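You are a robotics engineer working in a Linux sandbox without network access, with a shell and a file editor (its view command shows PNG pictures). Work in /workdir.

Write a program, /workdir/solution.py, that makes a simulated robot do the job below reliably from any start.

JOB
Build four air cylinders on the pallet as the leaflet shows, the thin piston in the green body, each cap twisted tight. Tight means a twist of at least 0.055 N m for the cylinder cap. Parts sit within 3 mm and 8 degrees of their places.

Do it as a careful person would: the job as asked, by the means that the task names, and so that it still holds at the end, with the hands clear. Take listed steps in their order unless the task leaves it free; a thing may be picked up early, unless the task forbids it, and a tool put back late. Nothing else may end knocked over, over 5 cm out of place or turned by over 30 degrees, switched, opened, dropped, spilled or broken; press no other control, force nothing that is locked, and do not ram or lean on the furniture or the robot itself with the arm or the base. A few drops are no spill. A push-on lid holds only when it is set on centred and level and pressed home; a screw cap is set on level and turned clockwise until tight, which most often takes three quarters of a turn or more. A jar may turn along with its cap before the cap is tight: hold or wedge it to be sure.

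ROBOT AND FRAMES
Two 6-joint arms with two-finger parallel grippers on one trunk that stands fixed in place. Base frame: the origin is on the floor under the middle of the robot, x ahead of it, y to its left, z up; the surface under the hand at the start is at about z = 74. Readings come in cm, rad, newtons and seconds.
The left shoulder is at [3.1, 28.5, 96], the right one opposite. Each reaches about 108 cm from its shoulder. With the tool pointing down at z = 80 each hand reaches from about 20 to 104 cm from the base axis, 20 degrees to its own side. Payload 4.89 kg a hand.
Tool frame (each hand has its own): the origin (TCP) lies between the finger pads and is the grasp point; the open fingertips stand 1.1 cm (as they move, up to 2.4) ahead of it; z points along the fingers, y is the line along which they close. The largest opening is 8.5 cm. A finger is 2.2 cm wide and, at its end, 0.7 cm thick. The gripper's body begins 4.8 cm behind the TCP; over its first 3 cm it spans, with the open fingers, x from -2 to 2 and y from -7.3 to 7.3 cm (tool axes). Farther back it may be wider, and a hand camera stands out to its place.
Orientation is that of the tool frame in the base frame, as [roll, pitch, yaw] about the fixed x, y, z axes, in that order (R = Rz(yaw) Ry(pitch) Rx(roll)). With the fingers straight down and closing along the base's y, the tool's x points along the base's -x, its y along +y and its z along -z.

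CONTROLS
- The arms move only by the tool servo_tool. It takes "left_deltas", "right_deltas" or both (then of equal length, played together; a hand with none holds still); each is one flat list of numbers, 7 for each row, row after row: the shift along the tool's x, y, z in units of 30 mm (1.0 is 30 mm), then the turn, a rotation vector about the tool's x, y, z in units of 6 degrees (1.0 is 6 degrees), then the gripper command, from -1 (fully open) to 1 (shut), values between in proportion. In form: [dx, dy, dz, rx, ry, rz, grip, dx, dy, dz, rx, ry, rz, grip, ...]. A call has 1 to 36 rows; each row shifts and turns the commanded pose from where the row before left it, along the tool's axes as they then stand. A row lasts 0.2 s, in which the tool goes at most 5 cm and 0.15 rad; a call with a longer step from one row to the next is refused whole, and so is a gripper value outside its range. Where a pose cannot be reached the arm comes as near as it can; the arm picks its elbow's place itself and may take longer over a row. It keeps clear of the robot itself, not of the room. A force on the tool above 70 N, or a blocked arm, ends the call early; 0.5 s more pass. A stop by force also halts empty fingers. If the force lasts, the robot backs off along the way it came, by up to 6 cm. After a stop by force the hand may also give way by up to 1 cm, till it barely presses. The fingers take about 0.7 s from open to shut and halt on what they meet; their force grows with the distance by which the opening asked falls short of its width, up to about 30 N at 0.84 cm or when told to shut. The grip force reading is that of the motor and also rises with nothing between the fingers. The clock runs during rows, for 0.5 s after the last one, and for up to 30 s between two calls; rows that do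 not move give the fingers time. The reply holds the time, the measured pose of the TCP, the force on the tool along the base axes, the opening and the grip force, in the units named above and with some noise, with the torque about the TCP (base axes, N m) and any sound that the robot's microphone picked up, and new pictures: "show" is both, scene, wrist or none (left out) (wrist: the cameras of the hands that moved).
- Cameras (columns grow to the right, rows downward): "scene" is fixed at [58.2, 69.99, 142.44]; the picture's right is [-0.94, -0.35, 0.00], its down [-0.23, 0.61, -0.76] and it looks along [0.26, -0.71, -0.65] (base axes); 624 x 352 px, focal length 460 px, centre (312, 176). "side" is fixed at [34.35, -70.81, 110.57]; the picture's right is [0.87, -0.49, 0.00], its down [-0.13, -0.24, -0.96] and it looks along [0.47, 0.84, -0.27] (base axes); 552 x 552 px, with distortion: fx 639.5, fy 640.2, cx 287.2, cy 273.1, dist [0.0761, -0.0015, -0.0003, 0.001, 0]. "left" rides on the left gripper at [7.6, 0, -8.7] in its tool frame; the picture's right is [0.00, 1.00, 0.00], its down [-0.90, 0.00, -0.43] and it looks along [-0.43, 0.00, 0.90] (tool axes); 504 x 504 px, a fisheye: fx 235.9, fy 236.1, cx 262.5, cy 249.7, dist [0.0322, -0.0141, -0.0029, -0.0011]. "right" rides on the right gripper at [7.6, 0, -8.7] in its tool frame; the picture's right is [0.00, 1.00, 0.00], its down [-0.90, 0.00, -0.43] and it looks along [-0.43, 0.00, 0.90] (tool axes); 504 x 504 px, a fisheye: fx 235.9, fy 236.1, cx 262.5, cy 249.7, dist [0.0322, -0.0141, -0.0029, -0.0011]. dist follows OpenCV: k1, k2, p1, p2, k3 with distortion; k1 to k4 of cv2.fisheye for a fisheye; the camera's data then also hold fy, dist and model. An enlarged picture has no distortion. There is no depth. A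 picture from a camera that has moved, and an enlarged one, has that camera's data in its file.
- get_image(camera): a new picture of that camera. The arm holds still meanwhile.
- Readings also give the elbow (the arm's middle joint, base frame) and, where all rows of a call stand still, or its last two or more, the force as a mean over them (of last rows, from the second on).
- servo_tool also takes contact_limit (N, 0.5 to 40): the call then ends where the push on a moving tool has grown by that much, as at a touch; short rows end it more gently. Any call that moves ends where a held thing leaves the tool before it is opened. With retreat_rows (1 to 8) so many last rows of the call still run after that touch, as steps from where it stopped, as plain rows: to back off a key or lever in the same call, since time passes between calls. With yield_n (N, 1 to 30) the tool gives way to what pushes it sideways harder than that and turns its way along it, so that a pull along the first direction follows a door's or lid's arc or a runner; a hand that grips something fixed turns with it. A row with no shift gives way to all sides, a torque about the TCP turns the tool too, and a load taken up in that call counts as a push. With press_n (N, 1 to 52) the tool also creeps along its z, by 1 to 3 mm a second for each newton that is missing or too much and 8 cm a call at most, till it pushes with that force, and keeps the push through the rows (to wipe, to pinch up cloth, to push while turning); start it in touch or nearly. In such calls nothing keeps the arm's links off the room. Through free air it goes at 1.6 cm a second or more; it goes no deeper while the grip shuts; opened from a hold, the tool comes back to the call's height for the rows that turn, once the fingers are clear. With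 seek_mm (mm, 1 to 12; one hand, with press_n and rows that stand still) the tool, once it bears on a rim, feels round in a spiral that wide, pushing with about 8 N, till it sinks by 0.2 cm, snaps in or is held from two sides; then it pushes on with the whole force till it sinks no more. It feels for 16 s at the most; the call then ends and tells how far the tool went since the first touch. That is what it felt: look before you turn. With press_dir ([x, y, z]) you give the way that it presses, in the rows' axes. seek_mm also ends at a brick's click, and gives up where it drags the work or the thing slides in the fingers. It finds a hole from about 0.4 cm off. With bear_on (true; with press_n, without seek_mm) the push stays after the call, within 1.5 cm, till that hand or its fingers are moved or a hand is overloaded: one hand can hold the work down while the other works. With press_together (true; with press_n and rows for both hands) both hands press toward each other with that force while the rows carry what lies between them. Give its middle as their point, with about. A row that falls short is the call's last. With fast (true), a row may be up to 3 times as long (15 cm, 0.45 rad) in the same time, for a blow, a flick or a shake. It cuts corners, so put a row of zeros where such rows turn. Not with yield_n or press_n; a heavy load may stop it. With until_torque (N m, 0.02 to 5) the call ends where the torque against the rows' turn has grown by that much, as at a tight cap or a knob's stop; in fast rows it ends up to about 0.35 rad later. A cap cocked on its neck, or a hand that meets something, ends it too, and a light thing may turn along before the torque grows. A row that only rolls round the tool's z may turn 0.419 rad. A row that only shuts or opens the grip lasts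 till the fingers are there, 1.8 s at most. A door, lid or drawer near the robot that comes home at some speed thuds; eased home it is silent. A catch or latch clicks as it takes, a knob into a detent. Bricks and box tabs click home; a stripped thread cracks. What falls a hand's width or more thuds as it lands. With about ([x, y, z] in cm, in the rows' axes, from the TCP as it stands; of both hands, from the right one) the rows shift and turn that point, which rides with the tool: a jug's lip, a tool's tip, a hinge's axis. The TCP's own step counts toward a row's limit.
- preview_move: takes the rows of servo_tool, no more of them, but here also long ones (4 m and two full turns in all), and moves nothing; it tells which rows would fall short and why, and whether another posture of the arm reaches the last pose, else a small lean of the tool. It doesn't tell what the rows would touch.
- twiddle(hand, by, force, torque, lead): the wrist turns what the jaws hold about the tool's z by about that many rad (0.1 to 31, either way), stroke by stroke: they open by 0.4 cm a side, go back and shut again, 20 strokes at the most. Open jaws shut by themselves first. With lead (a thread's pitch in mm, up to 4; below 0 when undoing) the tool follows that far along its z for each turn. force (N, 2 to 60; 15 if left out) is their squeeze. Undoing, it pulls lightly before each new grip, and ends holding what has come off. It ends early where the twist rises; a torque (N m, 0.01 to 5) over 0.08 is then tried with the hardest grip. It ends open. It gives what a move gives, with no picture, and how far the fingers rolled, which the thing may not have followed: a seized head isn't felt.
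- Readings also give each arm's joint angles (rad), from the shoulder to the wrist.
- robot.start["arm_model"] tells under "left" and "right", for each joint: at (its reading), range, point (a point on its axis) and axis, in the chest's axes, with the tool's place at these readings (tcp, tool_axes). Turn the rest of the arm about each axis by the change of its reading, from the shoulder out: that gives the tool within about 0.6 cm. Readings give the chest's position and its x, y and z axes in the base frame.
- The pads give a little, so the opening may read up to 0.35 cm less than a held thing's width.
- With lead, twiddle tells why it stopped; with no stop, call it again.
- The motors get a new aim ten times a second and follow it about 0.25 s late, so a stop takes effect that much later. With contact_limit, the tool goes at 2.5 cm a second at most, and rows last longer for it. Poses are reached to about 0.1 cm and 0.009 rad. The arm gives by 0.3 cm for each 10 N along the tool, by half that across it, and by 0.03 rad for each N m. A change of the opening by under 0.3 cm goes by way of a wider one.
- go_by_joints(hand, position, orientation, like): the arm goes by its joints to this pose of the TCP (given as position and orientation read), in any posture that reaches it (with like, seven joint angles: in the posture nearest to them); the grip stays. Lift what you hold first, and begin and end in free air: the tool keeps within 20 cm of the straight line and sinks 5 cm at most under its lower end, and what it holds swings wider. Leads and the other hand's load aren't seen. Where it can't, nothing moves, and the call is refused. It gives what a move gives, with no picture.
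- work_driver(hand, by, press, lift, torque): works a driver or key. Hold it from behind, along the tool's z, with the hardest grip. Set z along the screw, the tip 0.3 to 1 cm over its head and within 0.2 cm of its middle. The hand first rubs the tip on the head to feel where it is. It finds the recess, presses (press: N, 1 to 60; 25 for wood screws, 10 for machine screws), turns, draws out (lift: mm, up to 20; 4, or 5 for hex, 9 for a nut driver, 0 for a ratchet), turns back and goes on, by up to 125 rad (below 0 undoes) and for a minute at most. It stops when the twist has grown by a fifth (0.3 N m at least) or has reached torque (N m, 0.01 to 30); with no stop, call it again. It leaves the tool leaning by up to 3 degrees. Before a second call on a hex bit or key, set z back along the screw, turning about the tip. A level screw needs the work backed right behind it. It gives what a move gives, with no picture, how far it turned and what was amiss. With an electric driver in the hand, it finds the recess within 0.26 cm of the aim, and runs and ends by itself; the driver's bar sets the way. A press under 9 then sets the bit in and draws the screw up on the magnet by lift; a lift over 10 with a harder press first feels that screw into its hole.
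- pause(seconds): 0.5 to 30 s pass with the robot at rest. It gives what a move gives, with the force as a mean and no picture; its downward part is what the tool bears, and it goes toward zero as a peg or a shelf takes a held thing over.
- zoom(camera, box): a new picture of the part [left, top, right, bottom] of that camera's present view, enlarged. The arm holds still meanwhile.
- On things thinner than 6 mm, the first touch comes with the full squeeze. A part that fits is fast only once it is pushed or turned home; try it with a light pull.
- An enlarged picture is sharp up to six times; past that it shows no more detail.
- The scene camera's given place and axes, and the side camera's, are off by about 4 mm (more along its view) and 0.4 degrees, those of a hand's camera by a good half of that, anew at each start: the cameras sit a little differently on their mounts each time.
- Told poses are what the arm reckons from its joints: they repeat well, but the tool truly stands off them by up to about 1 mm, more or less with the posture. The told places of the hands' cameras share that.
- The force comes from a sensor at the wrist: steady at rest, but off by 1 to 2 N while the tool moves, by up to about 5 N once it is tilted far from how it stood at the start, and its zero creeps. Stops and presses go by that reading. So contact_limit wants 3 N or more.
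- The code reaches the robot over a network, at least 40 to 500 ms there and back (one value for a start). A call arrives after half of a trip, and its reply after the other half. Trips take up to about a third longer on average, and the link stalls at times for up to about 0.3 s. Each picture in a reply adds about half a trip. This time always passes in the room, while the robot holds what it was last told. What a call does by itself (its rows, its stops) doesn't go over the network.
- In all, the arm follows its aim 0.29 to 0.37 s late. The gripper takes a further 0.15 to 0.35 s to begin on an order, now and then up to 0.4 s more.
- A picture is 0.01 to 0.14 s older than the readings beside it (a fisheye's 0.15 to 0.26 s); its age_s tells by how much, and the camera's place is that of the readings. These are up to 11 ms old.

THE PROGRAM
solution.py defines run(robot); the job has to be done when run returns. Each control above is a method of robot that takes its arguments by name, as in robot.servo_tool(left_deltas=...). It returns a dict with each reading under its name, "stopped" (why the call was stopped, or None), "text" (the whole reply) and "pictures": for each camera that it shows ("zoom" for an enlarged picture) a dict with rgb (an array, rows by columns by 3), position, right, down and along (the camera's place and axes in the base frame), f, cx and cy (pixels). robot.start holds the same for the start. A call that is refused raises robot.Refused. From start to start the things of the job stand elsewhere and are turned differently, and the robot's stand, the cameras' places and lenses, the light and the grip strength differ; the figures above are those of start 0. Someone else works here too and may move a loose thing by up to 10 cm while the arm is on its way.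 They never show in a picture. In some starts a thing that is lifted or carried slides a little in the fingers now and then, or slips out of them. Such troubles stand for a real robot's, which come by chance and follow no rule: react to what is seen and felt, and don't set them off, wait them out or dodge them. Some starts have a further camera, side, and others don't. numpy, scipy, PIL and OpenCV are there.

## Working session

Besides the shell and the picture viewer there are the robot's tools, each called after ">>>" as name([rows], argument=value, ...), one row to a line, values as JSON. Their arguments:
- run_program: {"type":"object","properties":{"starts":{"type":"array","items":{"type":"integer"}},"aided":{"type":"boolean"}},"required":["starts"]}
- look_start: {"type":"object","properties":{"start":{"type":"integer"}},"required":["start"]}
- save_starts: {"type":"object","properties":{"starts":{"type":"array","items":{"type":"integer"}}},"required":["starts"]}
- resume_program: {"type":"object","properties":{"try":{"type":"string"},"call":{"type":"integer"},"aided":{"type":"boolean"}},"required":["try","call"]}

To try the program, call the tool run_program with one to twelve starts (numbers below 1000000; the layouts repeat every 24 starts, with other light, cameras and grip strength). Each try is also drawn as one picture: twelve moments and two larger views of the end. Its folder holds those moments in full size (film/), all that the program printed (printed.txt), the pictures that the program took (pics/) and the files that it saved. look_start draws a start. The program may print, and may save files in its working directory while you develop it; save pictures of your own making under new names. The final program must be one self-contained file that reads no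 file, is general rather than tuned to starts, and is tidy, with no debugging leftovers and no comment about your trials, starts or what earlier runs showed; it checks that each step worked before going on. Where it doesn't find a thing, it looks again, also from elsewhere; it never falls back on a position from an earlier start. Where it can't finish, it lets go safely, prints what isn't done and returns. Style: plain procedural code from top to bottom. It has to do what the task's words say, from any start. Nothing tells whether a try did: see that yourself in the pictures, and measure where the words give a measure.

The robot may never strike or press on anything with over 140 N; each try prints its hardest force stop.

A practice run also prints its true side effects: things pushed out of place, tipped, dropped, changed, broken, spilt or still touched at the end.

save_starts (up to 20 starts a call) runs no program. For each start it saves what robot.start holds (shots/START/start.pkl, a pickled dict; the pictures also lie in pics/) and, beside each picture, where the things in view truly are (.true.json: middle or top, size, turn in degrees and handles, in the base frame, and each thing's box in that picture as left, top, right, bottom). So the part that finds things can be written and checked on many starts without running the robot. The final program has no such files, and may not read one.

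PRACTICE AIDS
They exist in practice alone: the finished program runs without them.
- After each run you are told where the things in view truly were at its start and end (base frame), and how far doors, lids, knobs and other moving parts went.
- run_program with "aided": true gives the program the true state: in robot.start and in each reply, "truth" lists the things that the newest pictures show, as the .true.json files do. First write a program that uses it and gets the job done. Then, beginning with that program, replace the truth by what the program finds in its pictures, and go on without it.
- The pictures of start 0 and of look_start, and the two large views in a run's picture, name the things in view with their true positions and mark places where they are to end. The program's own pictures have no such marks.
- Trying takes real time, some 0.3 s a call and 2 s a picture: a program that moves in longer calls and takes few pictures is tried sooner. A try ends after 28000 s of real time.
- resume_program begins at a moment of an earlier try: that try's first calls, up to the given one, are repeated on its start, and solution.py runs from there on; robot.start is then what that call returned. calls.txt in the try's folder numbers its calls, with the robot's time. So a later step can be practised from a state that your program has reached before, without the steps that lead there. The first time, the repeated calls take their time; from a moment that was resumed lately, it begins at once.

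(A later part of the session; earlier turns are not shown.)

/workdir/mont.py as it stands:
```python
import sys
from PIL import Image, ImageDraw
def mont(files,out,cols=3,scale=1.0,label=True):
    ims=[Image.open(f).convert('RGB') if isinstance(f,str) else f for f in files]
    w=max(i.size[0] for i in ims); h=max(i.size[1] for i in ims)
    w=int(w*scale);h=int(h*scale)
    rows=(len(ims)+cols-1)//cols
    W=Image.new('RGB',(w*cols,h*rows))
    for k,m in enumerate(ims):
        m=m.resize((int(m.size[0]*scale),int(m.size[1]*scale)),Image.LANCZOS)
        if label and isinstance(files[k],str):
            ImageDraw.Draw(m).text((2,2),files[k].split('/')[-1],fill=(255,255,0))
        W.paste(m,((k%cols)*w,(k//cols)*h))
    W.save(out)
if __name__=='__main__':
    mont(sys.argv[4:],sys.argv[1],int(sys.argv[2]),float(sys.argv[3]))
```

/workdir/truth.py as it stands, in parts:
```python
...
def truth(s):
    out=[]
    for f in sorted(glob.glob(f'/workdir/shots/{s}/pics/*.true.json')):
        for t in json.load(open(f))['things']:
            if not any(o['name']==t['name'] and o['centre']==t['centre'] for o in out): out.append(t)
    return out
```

View /workdir/m.png

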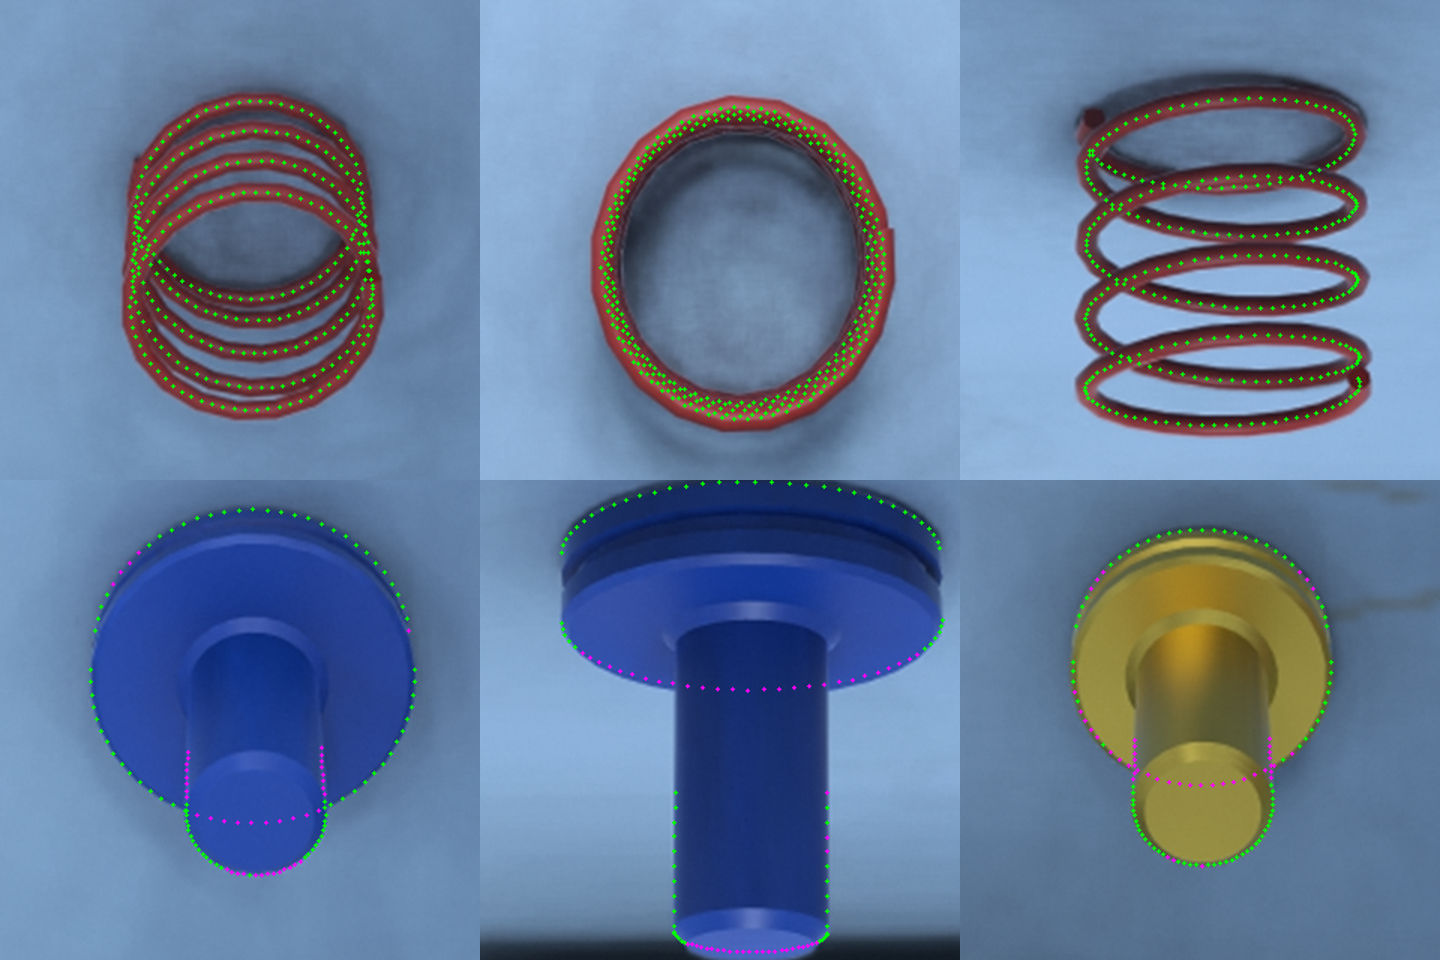

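```bash
cd /workdir && ls -la . dev runs
```

```text
.:
total 3836
drwxr-xr-x  7 agent agent    4096 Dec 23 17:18 .
drwxr-xr-x 22 root  root     4096 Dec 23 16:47 ..
drwxr-xr-x  2 agent agent    4096 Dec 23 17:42 dev
-rw-r--r--  1 agent agent 1201433 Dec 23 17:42 m.png
-rw-r--r--  1 agent agent 2670809 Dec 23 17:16 m2.png
-rw-r--r--  1 agent agent     741 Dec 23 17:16 mont.py
drwxr-xr-x  2 agent agent    4096 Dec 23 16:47 pics
drwxr-xr-x 13 agent agent    4096 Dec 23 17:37 runs
drwxr-xr-x 14 agent agent    4096 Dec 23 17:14 shots
-rw-r--r--  1 agent agent    4984 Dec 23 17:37 solution.py
drwxr-xr-x  3 agent agent    4096 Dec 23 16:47 start0
-rw-r--r--  1 agent agent     278 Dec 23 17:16 truth.py

dev:
total 108
drwxr-xr-x 2 agent agent 4096 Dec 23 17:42 .
drwxr-xr-x 7 agent agent 4096 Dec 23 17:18 ..
-rw-r--r-- 1 agent agent  216 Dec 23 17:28 X.npy
-rw-r--r-- 1 agent agent 1494 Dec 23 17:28 c1.py
-rw-r--r-- 1 agent agent 1547 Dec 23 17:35 c2.py
-rw-r--r-- 1 agent agent 1654 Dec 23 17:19 e1.py
-rw-r--r-- 1 agent agent 1761 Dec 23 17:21 e2.py
-rw-r--r-- 1 agent agent 1145 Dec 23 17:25 e3.py
-rw-r--r-- 1 agent agent 2064 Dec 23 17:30 e4.py
-rw-r--r-- 1 agent agent 1429 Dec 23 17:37 e5.py
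-rw-r--r-- 1 agent agent 1105 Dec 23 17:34 f1.py
-rw-r--r-- 1 agent agent 2571 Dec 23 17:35 f2.py
-rw-r--r-- 1 agent agent  941 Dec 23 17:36 fingcal.pkl
-rw-r--r-- 1 agent agent 3555 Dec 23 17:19 lib0.py
-rwxr-xr-x 1 agent agent   65 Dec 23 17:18 mk.sh
-rw-r--r-- 1 agent agent  890 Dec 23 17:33 o1.py
-rw-r--r-- 1 agent agent 1261 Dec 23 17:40 off.py
-rw-r--r-- 1 agent agent  531 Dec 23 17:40 p0_head.py
-rw-r--r-- 1 agent agent 7895 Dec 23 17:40 p1_vision.py
-rw-r--r-- 1 agent agent  997 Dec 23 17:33 rollcal.pkl
-rw-r--r-- 1 agent agent  997 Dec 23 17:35 rollcal_t.pkl
-rw-r--r-- 1 agent agent 1623 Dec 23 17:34 t1.py
-rw-r--r-- 1 agent agent 1501 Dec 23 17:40 t2.py
-rw-r--r-- 1 agent agent 2211 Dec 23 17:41 t3.py
-rw-r--r-- 1 agent agent 2136 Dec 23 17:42 t4.py
-rw-r--r-- 1 agent agent 2054 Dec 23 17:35 vis0.py

runs:
total 52
drwxr-xr-x 13 agent agent 4096 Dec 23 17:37 .
drwxr-xr-x  7 agent agent 4096 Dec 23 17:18 ..
drwxr-xr-x  4 agent agent 4096 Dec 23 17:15 002_start0
drwxr-xr-x  3 agent agent 4096 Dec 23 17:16 003_start2
drwxr-xr-x  4 agent agent 4096 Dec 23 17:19 004_start0
drwxr-xr-x  4 agent agent 4096 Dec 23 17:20 005_start0
drwxr-xr-x  4 agent agent 4096 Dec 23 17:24 006_start0
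drwxr-xr-x  4 agent agent 4096 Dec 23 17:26 007_start1
drwxr-xr-x  4 agent agent 4096 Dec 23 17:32 008_start10
drwxr-xr-x  4 agent agent 4096 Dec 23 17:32 008_start11
drwxr-xr-x  4 agent agent 4096 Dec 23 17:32 008_start2
drwxr-xr-x  4 agent agent 4096 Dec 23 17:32 008_start6
drwxr-xr-x  4 agent agent 4096 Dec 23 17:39 009_start2
```

```bash
cd /workdir && cat dev/lib0.py dev/mk.sh dev/p0_head.py dev/p1_vision.py dev/off.py
```

```text
import numpy as np, cv2, pickle
from scipy.spatial.transform import Rotation as Rot
np.set_printoptions(precision=3, suppress=True, linewidth=200)
S = {"grip": {"left": -1.0, "right": -1.0}}
def note(r):
    S["last"] = r
    return r
def pose(h, r=None):
    r = r or S["last"]
    return np.array(r[h + "_position"], float), Rot.from_euler("xyz", r[h + "_orientation"]).as_matrix()
DOWN = np.diag([-1.0, 1.0, -1.0])
def ori(yaw=0.0, tilt=0.0):
    """yaw, tilt in degrees; tilt>0 points the fingers away from the camera side (forward)"""
    return Rot.from_euler("z", yaw, degrees=True).as_matrix() @ Rot.from_euler("y", -tilt, degrees=True).as_matrix() @ DOWN
def rows_to(p0, R0, p1, R1, g, step=4.0, turn=0.13):
    rv = Rot.from_matrix(R0.T @ R1).as_rotvec()
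    n = int(max(1, np.ceil(np.linalg.norm(p1 - p0) / step), np.ceil(np.linalg.norm(rv) / turn)))
    out = []; R = R0
    for i in range(n):
        out.append(list(R.T @ (p1 - p0) / n / 3.0) + list(np.degrees(rv) / n / 6.0) + [g])
        R = R @ Rot.from_rotvec(rv / n).as_matrix()
    return out
def servo(h, rows, **k):
    k.setdefault("show", "none")
    for i in range(0, len(rows), 36):
        r = note(S["robot"].servo_tool(**{h + "_deltas": [float(v) for row in rows[i:i + 36] for v in row]}, **k))
        if r["stopped"]:
            print("STOP", r["stopped"]); break
    return r
def move(h, p, R=None, step=4.0, turn=0.13, **k):
    p0, R0 = pose(h)
    R = R0 if R is None else R
    r = servo(h, rows_to(p0, R0, np.array(p, float), R, S["grip"][h], step, turn), **k)
    return r
def gapcmd(gap): return float(np.clip(1 - 2 * gap / 8.5, -1, 1))
def grip(h, gap, **k):
    S["grip"][h] = gapcmd(gap)
    return servo(h, [[0] * 6 + [S["grip"][h]]], **k)
def st(h, tag=""):
    r = S["last"]
    p, R = pose(h)
    print(tag, "t=%.1f" % r["time"], "p", p, "rpy", np.degrees(r[h + "_orientation"]).round(1), "F", r[h + "_ft_force"], "T", r[h + "_ft_torque"], "gap", r[h + "_finger_gap"], "gf", r[h + "_gripper_force"], r["stopped"] or "", extra(r))
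def extra(r):
    return " | ".join(l for l in r["text"].split("\n") if not l.startswith(("time", "left_", "right_", "chest")))
CAMP = np.array([7.6, 0, -8.7]); CAMR = np.array([[0, -0.9029, -0.4299], [1, 0, 0], [0, -0.4299, 0.9029]])
def fish(h, P):
    c = S["robot"].start["pictures"].get(h) or S["cam"][h]
    p, R = pose(h)
    q = CAMR.T @ (R.T @ (np.array(P, float) - p) - CAMP)
    th = np.arctan2(np.hypot(q[0], q[1]), q[2]); d = c["dist"]
    td = th * (1 + d[0] * th**2 + d[1] * th**4 + d[2] * th**6 + d[3] * th**8)
    s = td / max(np.hypot(q[0], q[1]), 1e-9)
    return np.array([c["cx"] + c["f"] * s * q[0], c["cy"] + c["fy"] * s * q[1]])
N = [0]
def snap(h, P=None, half=42, name=None):
    if P is None:
        r = S["robot"].get_image(camera=h); pic = r["pictures"][h]
    else:
        u = fish(h, P)
        r = S["robot"].zoom(camera=h, box=[int(round(v)) for v in (u[0] - half, u[1] - half, u[0] + half, u[1] + half)]); pic = r["pictures"]["zoom"]
    N[0] += 1
    pickle.dump((pic, {k: v for k, v in S["last"].items() if k != "pictures"}), open("%s.pkl" % (name or "s%03d" % N[0]), "wb"))
    return pic
def begin(robot):
    S["robot"] = robot; note(robot.start)
    d = pickle.loads(bytes.fromhex(CAMHEX)); S["cam"] = {"left": d, "right": d}
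    for h in ("left", "right"):
        S["grip"][h] = gapcmd(robot.start[h + "_finger_gap"]) if robot.start[h + "_gripper_force"] < 3 else 1.0
CAMHEX = pickle.dumps(dict(f=235.9, fy=236.1, cx=262.5, cy=249.7, dist=[0.0322, -0.0141, -0.0029, -0.0011])).hex()
#!/bin/bash
cat /workdir/dev/lib0.py "$@" > /workdir/solution.py
import cv2
import numpy as np
from scipy import ndimage
from scipy.spatial.transform import Rotation

UP = np.array([0.0, 0.0, 1.0])
TABLE = 74.0
CAMERA_PLACE = np.array([7.6, 0.0, -8.7])
CAMERA_AXES = np.array([[0, -0.9029, -0.4299], [1, 0, 0], [0, -0.4299, 0.9029]])
EDGE_TRUST = 0.1
CHANNELS = {"grey": (0.34, 0.33, 0.33), "yellow": (0.5, 0.5, -1), "blue": (-0.5, -0.5, 1),
            "red": (1, -0.5, -0.5), "green": (-0.5, 1, -0.5)}


def unit(v):
    return v / np.maximum(np.linalg.norm(v, axis=-1, keepdims=True), 1e-9)


def project(view, points):
    q = (points - view["eye"]) @ view["axes"]
    return q[..., :2] / np.maximum(q[..., 2:], 1e-3) * view["f"] + view["centre"]


def sample(image, pixels):
    """Bilinear values at pixels; those outside the picture repeat its border."""
    return ndimage.map_coordinates(image, [pixels[..., 1], pixels[..., 0]], order=1, mode="nearest")


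def channel(view, name):
    """One grey picture in which things of the named colour are bright."""
    if name not in view:
        view[name] = cv2.GaussianBlur(view["rgb"] @ np.float32(CHANNELS[name]), (0, 0), 0.7)
    return view[name]


def image_normals(view, points, along, outward):
    """Pixels of edge points and the unit normals there, pointing to the edge's outer side."""
    pixels = project(view, points)
    t = project(view, points + 0.01 * along) - pixels
    n = unit(t[:, ::-1] * [-1, 1])
    side = np.sum((project(view, points + 0.01 * outward) - pixels) * n, axis=1)
    return pixels, n * np.where(side < 0, -1, 1)[:, None]


def placed(view, model, position, axes):
    """A model's visible edges at a pose: channel, points in its own frame, pixels and normals."""
    for name, points, along, outward in model(view, axes.T @ (view["eye"] - position)):
        pixels, normals = image_normals(view, position + points @ axes.T, along @ axes.T, outward @ axes.T)
        yield name, points, pixels, normals


def best_shift(view, model, position, axes, shifts, step):
    """Of positions shifted on a grid, the one whose edges lie best on the picture's, and its score."""
    blur = max(1.0, 0.45 * step * view["f"] / np.linalg.norm(view["eye"] - position))
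    slopes, total, count = {}, np.zeros(len(shifts)), 0
    for name, points, _, normals in placed(view, model, position, axes):
        if name not in slopes:
            smooth = cv2.GaussianBlur(channel(view, name), (0, 0), blur)
            g = np.dstack(np.gradient(smooth)[::-1]) * blur
            slopes[name] = np.pad(g / (np.linalg.norm(g, axis=2, keepdims=True) + 2.0), ((1, 1), (1, 1), (0, 0)))
        g = slopes[name]
        pixels = project(view, (position + points[::2] @ axes.T) + shifts[:, None])
        u = np.clip(np.rint(pixels).astype(int) + 1, 0, np.array(g.shape[1::-1]) - 1)
        total -= np.sum(g[u[..., 1], u[..., 0]] * normals[::2], axis=(1, 2))
        count += len(points[::2])
    best = int(np.argmax(total))
    return position + shifts[best], total[best] / max(count, 1)


def find_edges(image, pixels, normals, reach):
    """Along each normal, the steepest fall within reach: its offset in pixels and its strength."""
    t = np.arange(-reach - 3, reach + 3.01, 0.5)
    profiles = sample(image, pixels[:, None] + t[None, :, None] * normals[:, None])
    fall = -2 * ndimage.gaussian_filter1d(profiles, 1.6, axis=1, order=1, mode="nearest")[:, 5:-5]
    t = t[5:-5]
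    peak = (fall[:, 1:-1] >= fall[:, :-2]) & (fall[:, 1:-1] > fall[:, 2:])
    k = np.argmax(np.where(peak, fall[:, 1:-1] * (1 - 0.5 * (t[1:-1] / reach) ** 2), -1), axis=1) + 1
    i = np.arange(len(pixels))
    a, b, c = fall[i, k - 1], fall[i, k], fall[i, k + 1]
    offset = t[k] + 0.25 * np.clip((a - c) / np.minimum(a - 2 * b + c, -1e-9), -1, 1)
    inside = np.all((pixels > 2) & (pixels < np.array(image.shape[::-1]) - 3), axis=1)
    return offset, np.where(peak[i, k - 1] & inside, b, 0)


def fit_model(views, model, position, axes, spread, reaches=(7, 4, 2.5, 2)):
    """Refine a pose until the model's edges lie on the pictures' edges.

    spread: how far the pose may be off, as three shifts (cm) and three turns (rad) in the base axes.
    Returns the pose and the share of the edges that was found.
    """
    spread = np.array(spread, float)
    total = np.zeros(6)
    for reach in reaches:
        rows, offsets, weights = [], [], []
        for view in views:
            for name, points, pixels, normals in placed(view, model, position, axes):
                offset, strength = find_edges(channel(view, name), pixels, normals, reach)
                arms = points @ axes.T
                moves = [e + 0 * arms for e in np.eye(3)] + [np.cross(e, arms) for e in np.eye(3)]
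                rows.append(np.column_stack([
                    np.sum((project(view, position + arms + 1e-4 * m) - pixels) * normals, axis=1) / 1e-4
                    for m in moves]))
                offsets.append(offset)
                weights.append(np.clip(strength / 2.5 - 0.2, 0, 1))
        rows, offsets, weights = np.vstack(rows), np.concatenate(offsets), np.concatenate(weights)
        step = np.zeros(6)
        for scale in np.geomspace(reach, reach / 4, 6):
            w = weights / (1 + ((offsets - rows @ step) / scale) ** 2) ** 2 * EDGE_TRUST
            step = np.linalg.solve(rows.T @ (rows * w[:, None]) + np.diag(spread ** -2.0),
                                   rows.T @ (w * offsets) - total / spread ** 2)
        total += step
        position = position + step[:3]
        axes = Rotation.from_rotvec(step[3:]).as_matrix() @ axes
    found = (np.abs(offsets - rows @ step) < 1.3) & (weights > 0.15)
    return position, axes, float(np.mean(found))


def ring(name, radius, height, sign=1, eye=None, side=0, count=72):
    """A level circle, bright inside (sign 1) or outside; side 1 keeps the arc that faces the eye, -1 the rest."""
    a = np.arange(count) * 2 * np.pi / count
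    out = np.column_stack([np.cos(a), np.sin(a), 0 * a])
    if side:
        out = out[side * (out @ eye - radius) > 0]
    return name, out * radius + [0, 0, height], np.cross(UP, out), out * sign


def flanks(name, radius, low, high, eye, count=10):
    """The two straight lines of an upright cylinder's outline."""
    reach = np.hypot(eye[0], eye[1])
    count = count if reach > radius + 2 else 0
    half = np.arccos(min(1.0, radius / reach))
    a = np.arctan2(eye[1], eye[0]) + np.repeat([-half, half], count)
    out = np.column_stack([np.cos(a), np.sin(a), 0 * a])
    return name, out * radius + np.outer(np.tile(np.linspace(low, high, count), 2), UP), UP + 0 * out, out


def tip_depth(gap):
    """How far the fingertips stand ahead of the TCP at an opening."""
    return np.sqrt(5.7 ** 2 - (gap / 2 - 0.58) ** 2) - 3.27


def finger_model(view, eye):
    """The edges of the two finger pads in the tool frame, at the opening of that view."""
    inner, base = view["gap"] / 2 + 0.004, tip_depth(view["gap"]) - 3.70
    edges = []
    for s in (-1, 1):
        for x, y, z, outward in ((1.095, 0.159, np.linspace(0.2, 3.0, 20), (0, -s, 0)),
                                 (1.095, 0.666, np.linspace(0.2, 2.3, 20), (0, s, 0)),
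                                 (-1.095, 0.0, np.linspace(0.3, 3.0, 20), (0, s, 0)),
                                 (1.095, np.linspace(0.25, 0.6, 8), 0.0, (0, 0, -1)),
                                 (1.095, np.linspace(0.05, 0.6, 10), 3.381, (0, 0, -1))):
            points = np.column_stack(np.broadcast_arrays(x, s * (inner + y), base + z))
            outward = outward + 0 * points
            edges.append(("grey", points, np.cross(outward, [1, 0, 0]), outward))
    return edges


def grid(step, *ranges):
    """Shifts on a grid that reaches so far along x, y and z."""
    lines = [np.arange(-np.floor(r / step), np.floor(r / step) + 1) * step for r in ranges]
    return np.stack(np.meshgrid(*lines), axis=-1).reshape(-1, 3)


def mount_from_fingers(views):
    """The camera's true place and axes in the tool frame, from pictures given in that frame."""
    position, axes = np.zeros(3), np.eye(3)
    for step, reach in ((0.12, 0.85), (0.04, 0.2)):
        position, _ = best_shift(views[0], finger_model, position, axes, grid(step, reach, reach, reach), step)
    position, axes, found = fit_model(views, finger_model, position, axes, [0.5] * 3 + [0.005] * 3, (10, 7, 4, 3, 2))
    return axes.T @ (views[0]["eye"] - position), axes.T @ views[0]["axes"], found


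import pickle,sys,os,glob
_d=os.path.dirname(os.path.abspath(__file__))
for _f in sorted(glob.glob(_d+'/p[0-9]_*.py')): exec(compile(open(_f).read(),_f,'exec'))
np.set_printoptions(precision=3, suppress=True, linewidth=200)
from PIL import Image
sys.path.insert(0,_d+'/..')
from mont import mont
def lv(f,h,mount=None,toolframe=False):
    pic,last=pickle.load(open(f,'rb')); mp,ma=mount or (CAMERA_PLACE,CAMERA_AXES)
    p,R=np.array(last[h+'_position']),Rotation.from_euler('xyz',last[h+'_orientation']).as_matrix()
    if toolframe: p,R=np.zeros(3),np.eye(3)
    return dict(rgb=pic['rgb'].astype(np.float32),eye=p+R@mp,axes=R@ma,f=pic['f'],centre=np.array([pic['cx'],pic['cy']]),gap=last[h+'_finger_gap'],last=last,p=p,R=R)
def mountof(D,h,gs=(5,2)):
    r=mount_from_fingers([lv(f'{D}/fing_{h}_{g}.pkl',h,toolframe=True) for g in gs]); return r[:2],r[2]
def draw(v,model,p,R,scale=1):
    im=cv2.resize(v['rgb'].astype(np.uint8),None,fx=scale,fy=scale)
    for name,pts,U,N in placed(v,model,p,R):
        if not len(U): continue
        o,s=find_edges(channel(v,name),U,N,2)
        for u,a,b in zip(U,o,s): cv2.circle(im,tuple(int(round(c)) for c in (u+.5)*scale-.5),1,(0,255,0) if abs(a)<1.3 and b>.9 else (255,0,255),-1)
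    return Image.fromarray(im)
```

```bash
cd /workdir && cat dev/t2.py dev/t3.py dev/t4.py dev/e5.py dev/o1.py truth.py mont.py; python3 -c "
from truth import truth
import json
print(truth(0))"
```

```text
from off import *
import time
RC=pickle.load(open('rollcal_t.pkl','rb'))
for (s,h),x in RC.items():
    C=CAMERA_PLACE+CAMERA_AXES@x[:3]; A=CAMERA_AXES@Rotation.from_rotvec(x[3:6]).as_matrix(); P=np.array([0,0,4.])
    for gs in ((5,2),(5,8,2)):
        t=time.time(); (c,a),q=mountof(f'../runs/008_start{s}',h,gs)
        print(s,h,gs,'q %.2f'%q,c+a@A.T@(P-C)-P,np.degrees(Rotation.from_matrix(A.T@a).as_rotvec()),'%.1fs'%(time.time()-t))
D='../runs/009_start2'; M,q=mountof(D,'left'); print(M[0],q)
ims=[]
for n,P in (('silver',(65.3,22,76.5)),('orange',(69.5,33.7,76.5)),('green',(78.3,32.1,76.2))):
  for i in (1,0):
    v=lv(f'{D}/{n}_{i}.pkl','left',M); P=np.array(P)
    model=lambda v,e:[ring('grey',1.24,0),ring('grey',1.75,0,-1),ring('grey',.87 if n=='green' else 1.08,0,-1)]
    p,sc=best_shift(v,model,P,np.eye(3),grid(.05,.5,.5,0),.05); p,R,q=fit_model([v],model,p,np.eye(3),[1,1,1e-4,1e-5,1e-5,1e-5]); print(n,p,sc,q)
    r,a=np.meshgrid(np.arange(.7,2.2,.0025),np.radians(np.arange(0,360,1.)))
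    U=project(v,p+np.dstack([r*np.cos(a),r*np.sin(a),0*r])).astype(np.float32)
    im=cv2.remap(v['rgb'],U[...,0],U[...,1],cv2.INTER_CUBIC).clip(0,255).astype(np.uint8); im[::6,::40]=(255,255,0); ims.append(Image.fromarray(im))
ims=ims[0::2]+ims[1::2]
for i in (1,3): ims.append(Image.fromarray(lv(f'{D}/pock_{i}.pkl','left')['rgb'].astype(np.uint8)).resize((360,360)))
ims.append(Image.fromarray(lv(f'{D}/pal_1.pkl','left')['rgb'].astype(np.uint8)).resize((360,360)))
mont(ims,'../m.png',3)
from off import *
from scipy.optimize import minimize
D='../runs/009_start2'; M,q=mountof(D,'left'); I=np.eye(3)
# pockets
V=[lv(f'{D}/pal_{i}.pkl','left',M) for i in range(3)]
def pal(d):
    def m(v,e):
        out=[]
        for sx in (-1,1):
            for sy in (-1,1):
                n,p,a,o=ring('grey',d[0],0,-1); out.append((n,p+[sx*d[1],sy*d[2],0],a,o))
        return out
    return m
R0=Rotation.from_euler('z',3,degrees=True).as_matrix()
for z in (77.8,77.9,78.0):
  C=[]
  for v in V:
    c=[]
    for sx in (-1,1):
        for sy in (-1,1):
            m=lambda v,e:[ring('grey',2.08,0,-1)]
            p,sc=best_shift(v,m,np.array([80.6,13.6,z])+R0@[3.1*sx,5.7*sy,0],I,grid(.04,.7,.7,0),.04); p,R,q=fit_model([v],m,p,I,[1,1,1e-4,1e-5,1e-5,1e-5]); c.append(p[:2])
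            (n,pts,U,N),=placed(v,m,p,R); o,s=find_edges(channel(v,n),U,N,3)
    c=np.array(c); print(z,c.mean(0),'dx',np.linalg.norm(c[2]-c[0]).round(3),np.linalg.norm(c[3]-c[1]).round(3),'dy',np.linalg.norm(c[1]-c[0]).round(3),np.linalg.norm(c[3]-c[2]).round(3),q,np.median(o))
for i in range(4):
    v=lv(f'{D}/pock_{i}.pkl','left',M)
    for r in (2.06,2.075,2.09,2.1):
        m=lambda v,e:[ring('grey',r,0,-1)]
        p,sc=best_shift(v,m,np.array([77.2,19.1,77.9]),I,grid(.04,.7,.7,0),.04); p,R,q=fit_model([v],m,p,I,[1,1,1,1e-5,1e-5,1e-5]); print(i,r,p,q)
# side rectifications
ims=[]
for f,P,w in ((f'{D}/wp_2.pkl',(67.4,8.3),1.3),(f'{D}/sp_2.pkl',(64.4,4.6),1.3)):
    v=lv(f,'left',M); Y,Z=np.meshgrid(np.arange(-w,w,.005),np.arange(2.5,-.3,-.005))
    U=project(v,np.dstack([0*Y+P[0],P[1]+Y,74+Z])).astype(np.float32); im=cv2.remap(v['rgb'],U[...,0],U[...,1],cv2.INTER_CUBIC).clip(0,255).astype(np.uint8); im[::20,::6]=(255,255,0); im[::100,::2]=(255,255,0); im[::6,::20]=(255,255,0); ims.append(Image.fromarray(im))
v=lv(f'{D}/pal_0.pkl','left',M); X,Y=np.meshgrid(np.arange(7,-7,-.025),np.arange(10,-10,-.025),indexing='ij')
U=project(v,np.dstack([X,Y,0*X])@R0.T+[80.6,13.6,77.9]).astype(np.float32); im=cv2.remap(v['rgb'],U[...,0],U[...,1],cv2.INTER_CUBIC).clip(0,255).astype(np.uint8); im[::40,::4]=(255,255,0); im[::4,::40]=(255,255,0)
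Image.fromarray(np.hstack([np.array(i) for i in ims]+[im])).save('../m.png')
from off import *
from scipy.optimize import minimize
D='../runs/009_start2'; M,q=mountof(D,'left'); I=np.eye(3)
V=[lv(f'{D}/sp_{i}.pkl','left',M) for i in range(3)]
t=np.linspace(0,4.5,300)
def helix(x,hand):
    r,ph,z0,z1,t0,t1=x[:6]; z=np.interp(t,[0,t0,4.5-t1,4.5],[z0,z0+x[6],z1-x[6],z1]); a=ph+hand*2*np.pi*t
    return np.c_[r*np.cos(a),r*np.sin(a),z]
def cost(x,hand,sig):
    c=0
    for i,v in enumerate(V):
        key='r%g'%sig
        if key not in v: v[key]=cv2.GaussianBlur(np.clip(channel(v,'red'),0,40),(0,0),sig)
        c-=sample(v[key],project(v,helix(x,hand)+[64.4,4.6,74]+x[7+3*i:10+3*i]*[1,1,0])).mean()
    return c+30*np.sum((x[7:].reshape(3,3)-x[7:].reshape(3,3).mean(0))**2)
best=None
for hand in (1,-1):
    x=np.r_[.685,-1.4,.05,1.35,.6,.6,0,np.zeros(9)]
    for sig in (8,4): r=minimize(cost,x,args=(hand,sig),method='BFGS',options=dict(eps=1e-3)); x=r.x
    print(hand,r.fun,x)
    if best is None or r.fun<best[0]: best=(r.fun,x,hand)
_,x,hand=best; ims=[]
for i,v in enumerate(V):
    im=v['rgb'].astype(np.uint8).copy()
    for u in project(v,helix(x,hand)+[64.4,4.6,74]+x[7+3*i:10+3*i]*[1,1,0]): cv2.circle(im,tuple(np.rint(u).astype(int)),1,(0,255,0),-1)
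    ims.append(Image.fromarray(im[100:420,100:420]).resize((480,480)))
def pm(d,col):
    def m(v,e):
        return [ring(col,d[0],d[1],1,e,-1),ring(col,d[0],d[2],1,e,1),ring(col,d[3],d[4],1,e,-1),flanks(col,d[3],1.3,2,e)]
    return m
for n,P,col,r0,k in (('wp',(67.4,8.3),'blue',.98,3),('tp',(71,22.1),'yellow',.78,2)):
    d=[r0,.39,.03,.385,2.03]
    for i in range(k):
        v=lv(f'{D}/{n}_{i}.pkl','left',M); m=pm(d,col)
        p,sc=best_shift(v,m,np.r_[P,74],I,grid(.04,.5,.5,0),.04); p,R,q=fit_model([v],m,p,I,[1,1,.02,1e-5,1e-5,1e-5])
        sc=np.linalg.norm(v['eye']-p)/v['f']; out=[]
        for name,pts,U,N in placed(v,m,p,R):
            if len(U): o,s=find_edges(channel(v,name),U,N,5); out.append((np.percentile(o*sc,[25,50,75]).round(3).tolist(),np.median(s).round(0).item()))
        print(n,i,p,round(q,2),out)
        if i!=1: ims.append(draw(v,m,p,R).crop((100,100,420,420)).resize((480,480)))
mont(ims,'../m.png',3)
def run(robot):
    begin(robot); h="left"
    S["cam"][h]=robot.start["pictures"][h]
    move(h,[58,25,104],ori())
    for g in (8.5,5,2):
        grip(h,g); note(robot.pause(seconds=0.5)); p,R=pose(h)
        snap(h,p+R@[0,0,0],{8.5:115,5:80,2:50}[g],"fing_%s_%d"%(h,g))
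    grip(h,8.5)
    def find(name,P):
        T=robot.get_image(camera=h)["truth"]
        return min([np.array(t["centre"]) for t in T if name in t["name"]],key=lambda c:np.linalg.norm(c[:2]-P))
    def views(P,tag,half):
        for i,(d,tilt) in enumerate([((0,0,6),0),((7.6,0,5),0),((-2,0,5),50)]):
            R=ori(0,tilt); move(h,P+d,R); note(robot.pause(seconds=0.5)); snap(h,P,half,"%s_%d"%(tag,i))
        move(h,P+[0,0,10],ori())
    for name,P,tag,half in (("wide piston",(67.4,8.3),"wp",30),("thin piston",(71,22.1),"tp",30),("spring",(64.4,4.6),"sp",30),("narrow",(78.3,32.1),"green",40),("wide-bore",(65.3,22),"silver",40),("wide-bore",(69.5,33.7),"orange",40)):
        move(h,[P[0],P[1],84],ori()); note(robot.pause(seconds=3))
        views(find(name,np.array(P)),tag,half)
    move(h,[75,13.6,90],ori())
    for i,(p,t) in enumerate((([84,13.6,90],0),([80,13.6,88],0),([76,13.6,88],15))):
        move(h,p,ori(0,t)); note(robot.pause(seconds=0.5)); snap(h,[80.6,13.6,78.1],105,"pal_%d"%i)
        snap(h,[77,19.4,78.1],35,"pock_%d"%i)
    move(h,[82,19.4,84],ori(0,0)); note(robot.pause(seconds=0.5)); snap(h,[77,19.4,78.1],40,"pock_3")
from vis0 import *
from PIL import Image
import glob,sys
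sys.path.insert(0,'..')
from mont import mont
def ortho(V,z=74,x0=52,x1=118,y0=-48,y1=58,s=.125):
    X,Y=np.meshgrid(np.arange(x1,x0,-s),np.arange(y1,y0,-s),indexing='ij')
    P=np.dstack([X,Y,np.full_like(X,z)]); out=np.zeros(X.shape+(3,),np.float32); best=np.full(X.shape,1e9)
    for v in V:
        q=(P-v['C'])@v['R']; U=proj(v,P).astype(np.float32)
        ok=(q[...,2]>0)&(U>=0).all(-1)&(U<=503).all(-1)
        d=np.abs(Y-v['C'][1])-v['f']/1000; ok&=d<best
        im=cv2.remap(v['rgb'],U[...,0],U[...,1],cv2.INTER_LINEAR); out[ok]=im[ok]; best[ok]=d[ok]
    return out.astype(np.uint8)
if __name__=='__main__':
    ims=[]
    for s in (2,6,10,11):
        V=[load(f) for f in glob.glob(f'../runs/008_start{s}/tile*.pkl')]; print([v['f'] for v in V])
        ims.append(Image.fromarray(ortho(V)))
    mont(ims,'../m.png',2)
import json,glob
def truth(s):
    out=[]
    for f in sorted(glob.glob(f'/workdir/shots/{s}/pics/*.true.json')):
        for t in json.load(open(f))['things']:
            if not any(o['name']==t['name'] and o['centre']==t['centre'] for o in out): out.append(t)
    return out
import sys
from PIL import Image, ImageDraw
def mont(files,out,cols=3,scale=1.0,label=True):
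    ims=[Image.open(f).convert('RGB') if isinstance(f,str) else f for f in files]
    w=max(i.size[0] for i in ims); h=max(i.size[1] for i in ims)
    w=int(w*scale);h=int(h*scale)
    rows=(len(ims)+cols-1)//cols
    W=Image.new('RGB',(w*cols,h*rows))
    for k,m in enumerate(ims):
        m=m.resize((int(m.size[0]*scale),int(m.size[1]*scale)),Image.LANCZOS)
        if label and isinstance(files[k],str):
            ImageDraw.Draw(m).text((2,2),files[k].split('/')[-1],fill=(255,255,0))
        W.paste(m,((k%cols)*w,(k//cols)*h))
    W.save(out)
if __name__=='__main__':
    mont(sys.argv[4:],sys.argv[1],int(sys.argv[2]),float(sys.argv[3]))
[{'name': 'assembly pallet', 'centre': [86.1, 4.3, 76.0], 'size': [12.2, 17.6, 4.1], 'yaw': -3.0, 'tilt': 0, 'foot_top_z': [74.0, 78.1], 'box': [168, 315, 240, 363]}, {'name': 'wide-bore cylinder body', 'centre': [79.8, 21.0, 75.2], 'size': [4.0, 4.0, 2.5], 'yaw': -180.0, 'tilt': 0, 'foot_top_z': [74.0, 76.5], 'box': [265, 309, 284, 330]}, {'name': 'wide piston', 'centre': [76.0, -0.9, 75.0], 'size': [2.0, 2.0, 2.1], 'yaw': 28.0, 'tilt': 0, 'foot_top_z': [74.0, 76.1]}, {'name': 'coil spring', 'centre': [75.0, -6.7, 74.7], 'size': [1.5, 1.5, 1.4], 'yaw': -164.0, 'tilt': 0, 'foot_top_z': [74.0, 75.4]}, {'name': 'narrow-bore cylinder body', 'centre': [70.8, 21.3, 75.1], 'size': [4.0, 4.0, 2.2], 'yaw': -1.0, 'tilt': 0, 'foot_top_z': [74.0, 76.2], 'box': [266, 273, 288, 295]}, {'name': 'thin piston', 'centre': [99.0, 27.4, 75.0], 'size': [1.6, 1.6, 2.1], 'yaw': 6.0, 'tilt': 0, 'foot_top_z': [74.0, 76.1], 'box': [292, 365, 298, 374]}, {'name': 'coil spring', 'centre': [90.8, 18.0, 74.7], 'size': [1.5, 1.5, 1.4], 'yaw': -93.0, 'tilt': 0, 'foot_top_z': [74.0, 75.4]}, {'name': 'wide-bore cylinder body', 'centre': [69.5, 8.5, 75.2], 'size': [4.0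, 4.0, 2.5], 'yaw': 21.0, 'tilt': 0, 'foot_top_z': [74.0, 76.5], 'box': [199, 266, 222, 291]}, {'name': 'wide piston', 'centre': [72.8, 31.3, 75.0], 'size': [2.0, 2.0, 2.1], 'yaw': 113.0, 'tilt': 0, 'foot_top_z': [74.0, 76.1], 'box': [320, 284, 329, 296]}, {'name': 'coil spring', 'centre': [75.3, 13.1, 74.7], 'size': [1.5, 1.5, 1.4], 'yaw': 69.0, 'tilt': 0, 'foot_top_z': [74.0, 75.4]}, {'name': 'wide-bore cylinder body', 'centre': [88.8, 27.5, 75.2], 'size': [4.0, 4.0, 2.5], 'yaw': -82.0, 'tilt': 0, 'foot_top_z': [74.0, 76.5], 'box': [291, 337, 310, 356]}, {'name': 'wide piston', 'centre': [68.6, 26.4, 75.0], 'size': [2.0, 2.0, 2.1], 'yaw': -11.0, 'tilt': 0, 'foot_top_z': [74.0, 76.1], 'box': [298, 267, 309, 279]}, {'name': 'coil spring', 'centre': [71.4, -6.0, 74.7], 'size': [1.5, 1.5, 1.4], 'yaw': 150.0, 'tilt': 0, 'foot_top_z': [74.0, 75.4]}, {'name': 'cylinder cap', 'centre': [83.8, -10.0, 74.4], 'size': [4.0, 4.0, 0.8], 'yaw': 140.0, 'tilt': 0, 'foot_top_z': [74.0, 74.8]}, {'name': 'cylinder cap', 'centre': [77.1, -21.1, 74.4], 'size': [4.0, 4.0, 0.8], 'yaw': -144.0, 'tilt': 0, 'foot_top_z': [74.0, 74.8], 'box': [94, 291, 109, 306]}, {'name': 'cylinder cap', 'centre': [69.0, -12.8, 74.4], 'size': [4.0, 4.0, 0.8], 'yaw': 57.0, 'tilt': 0, 'foot_top_z': [74.0, 74.8], 'box': [111, 263, 127, 280]}]
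```

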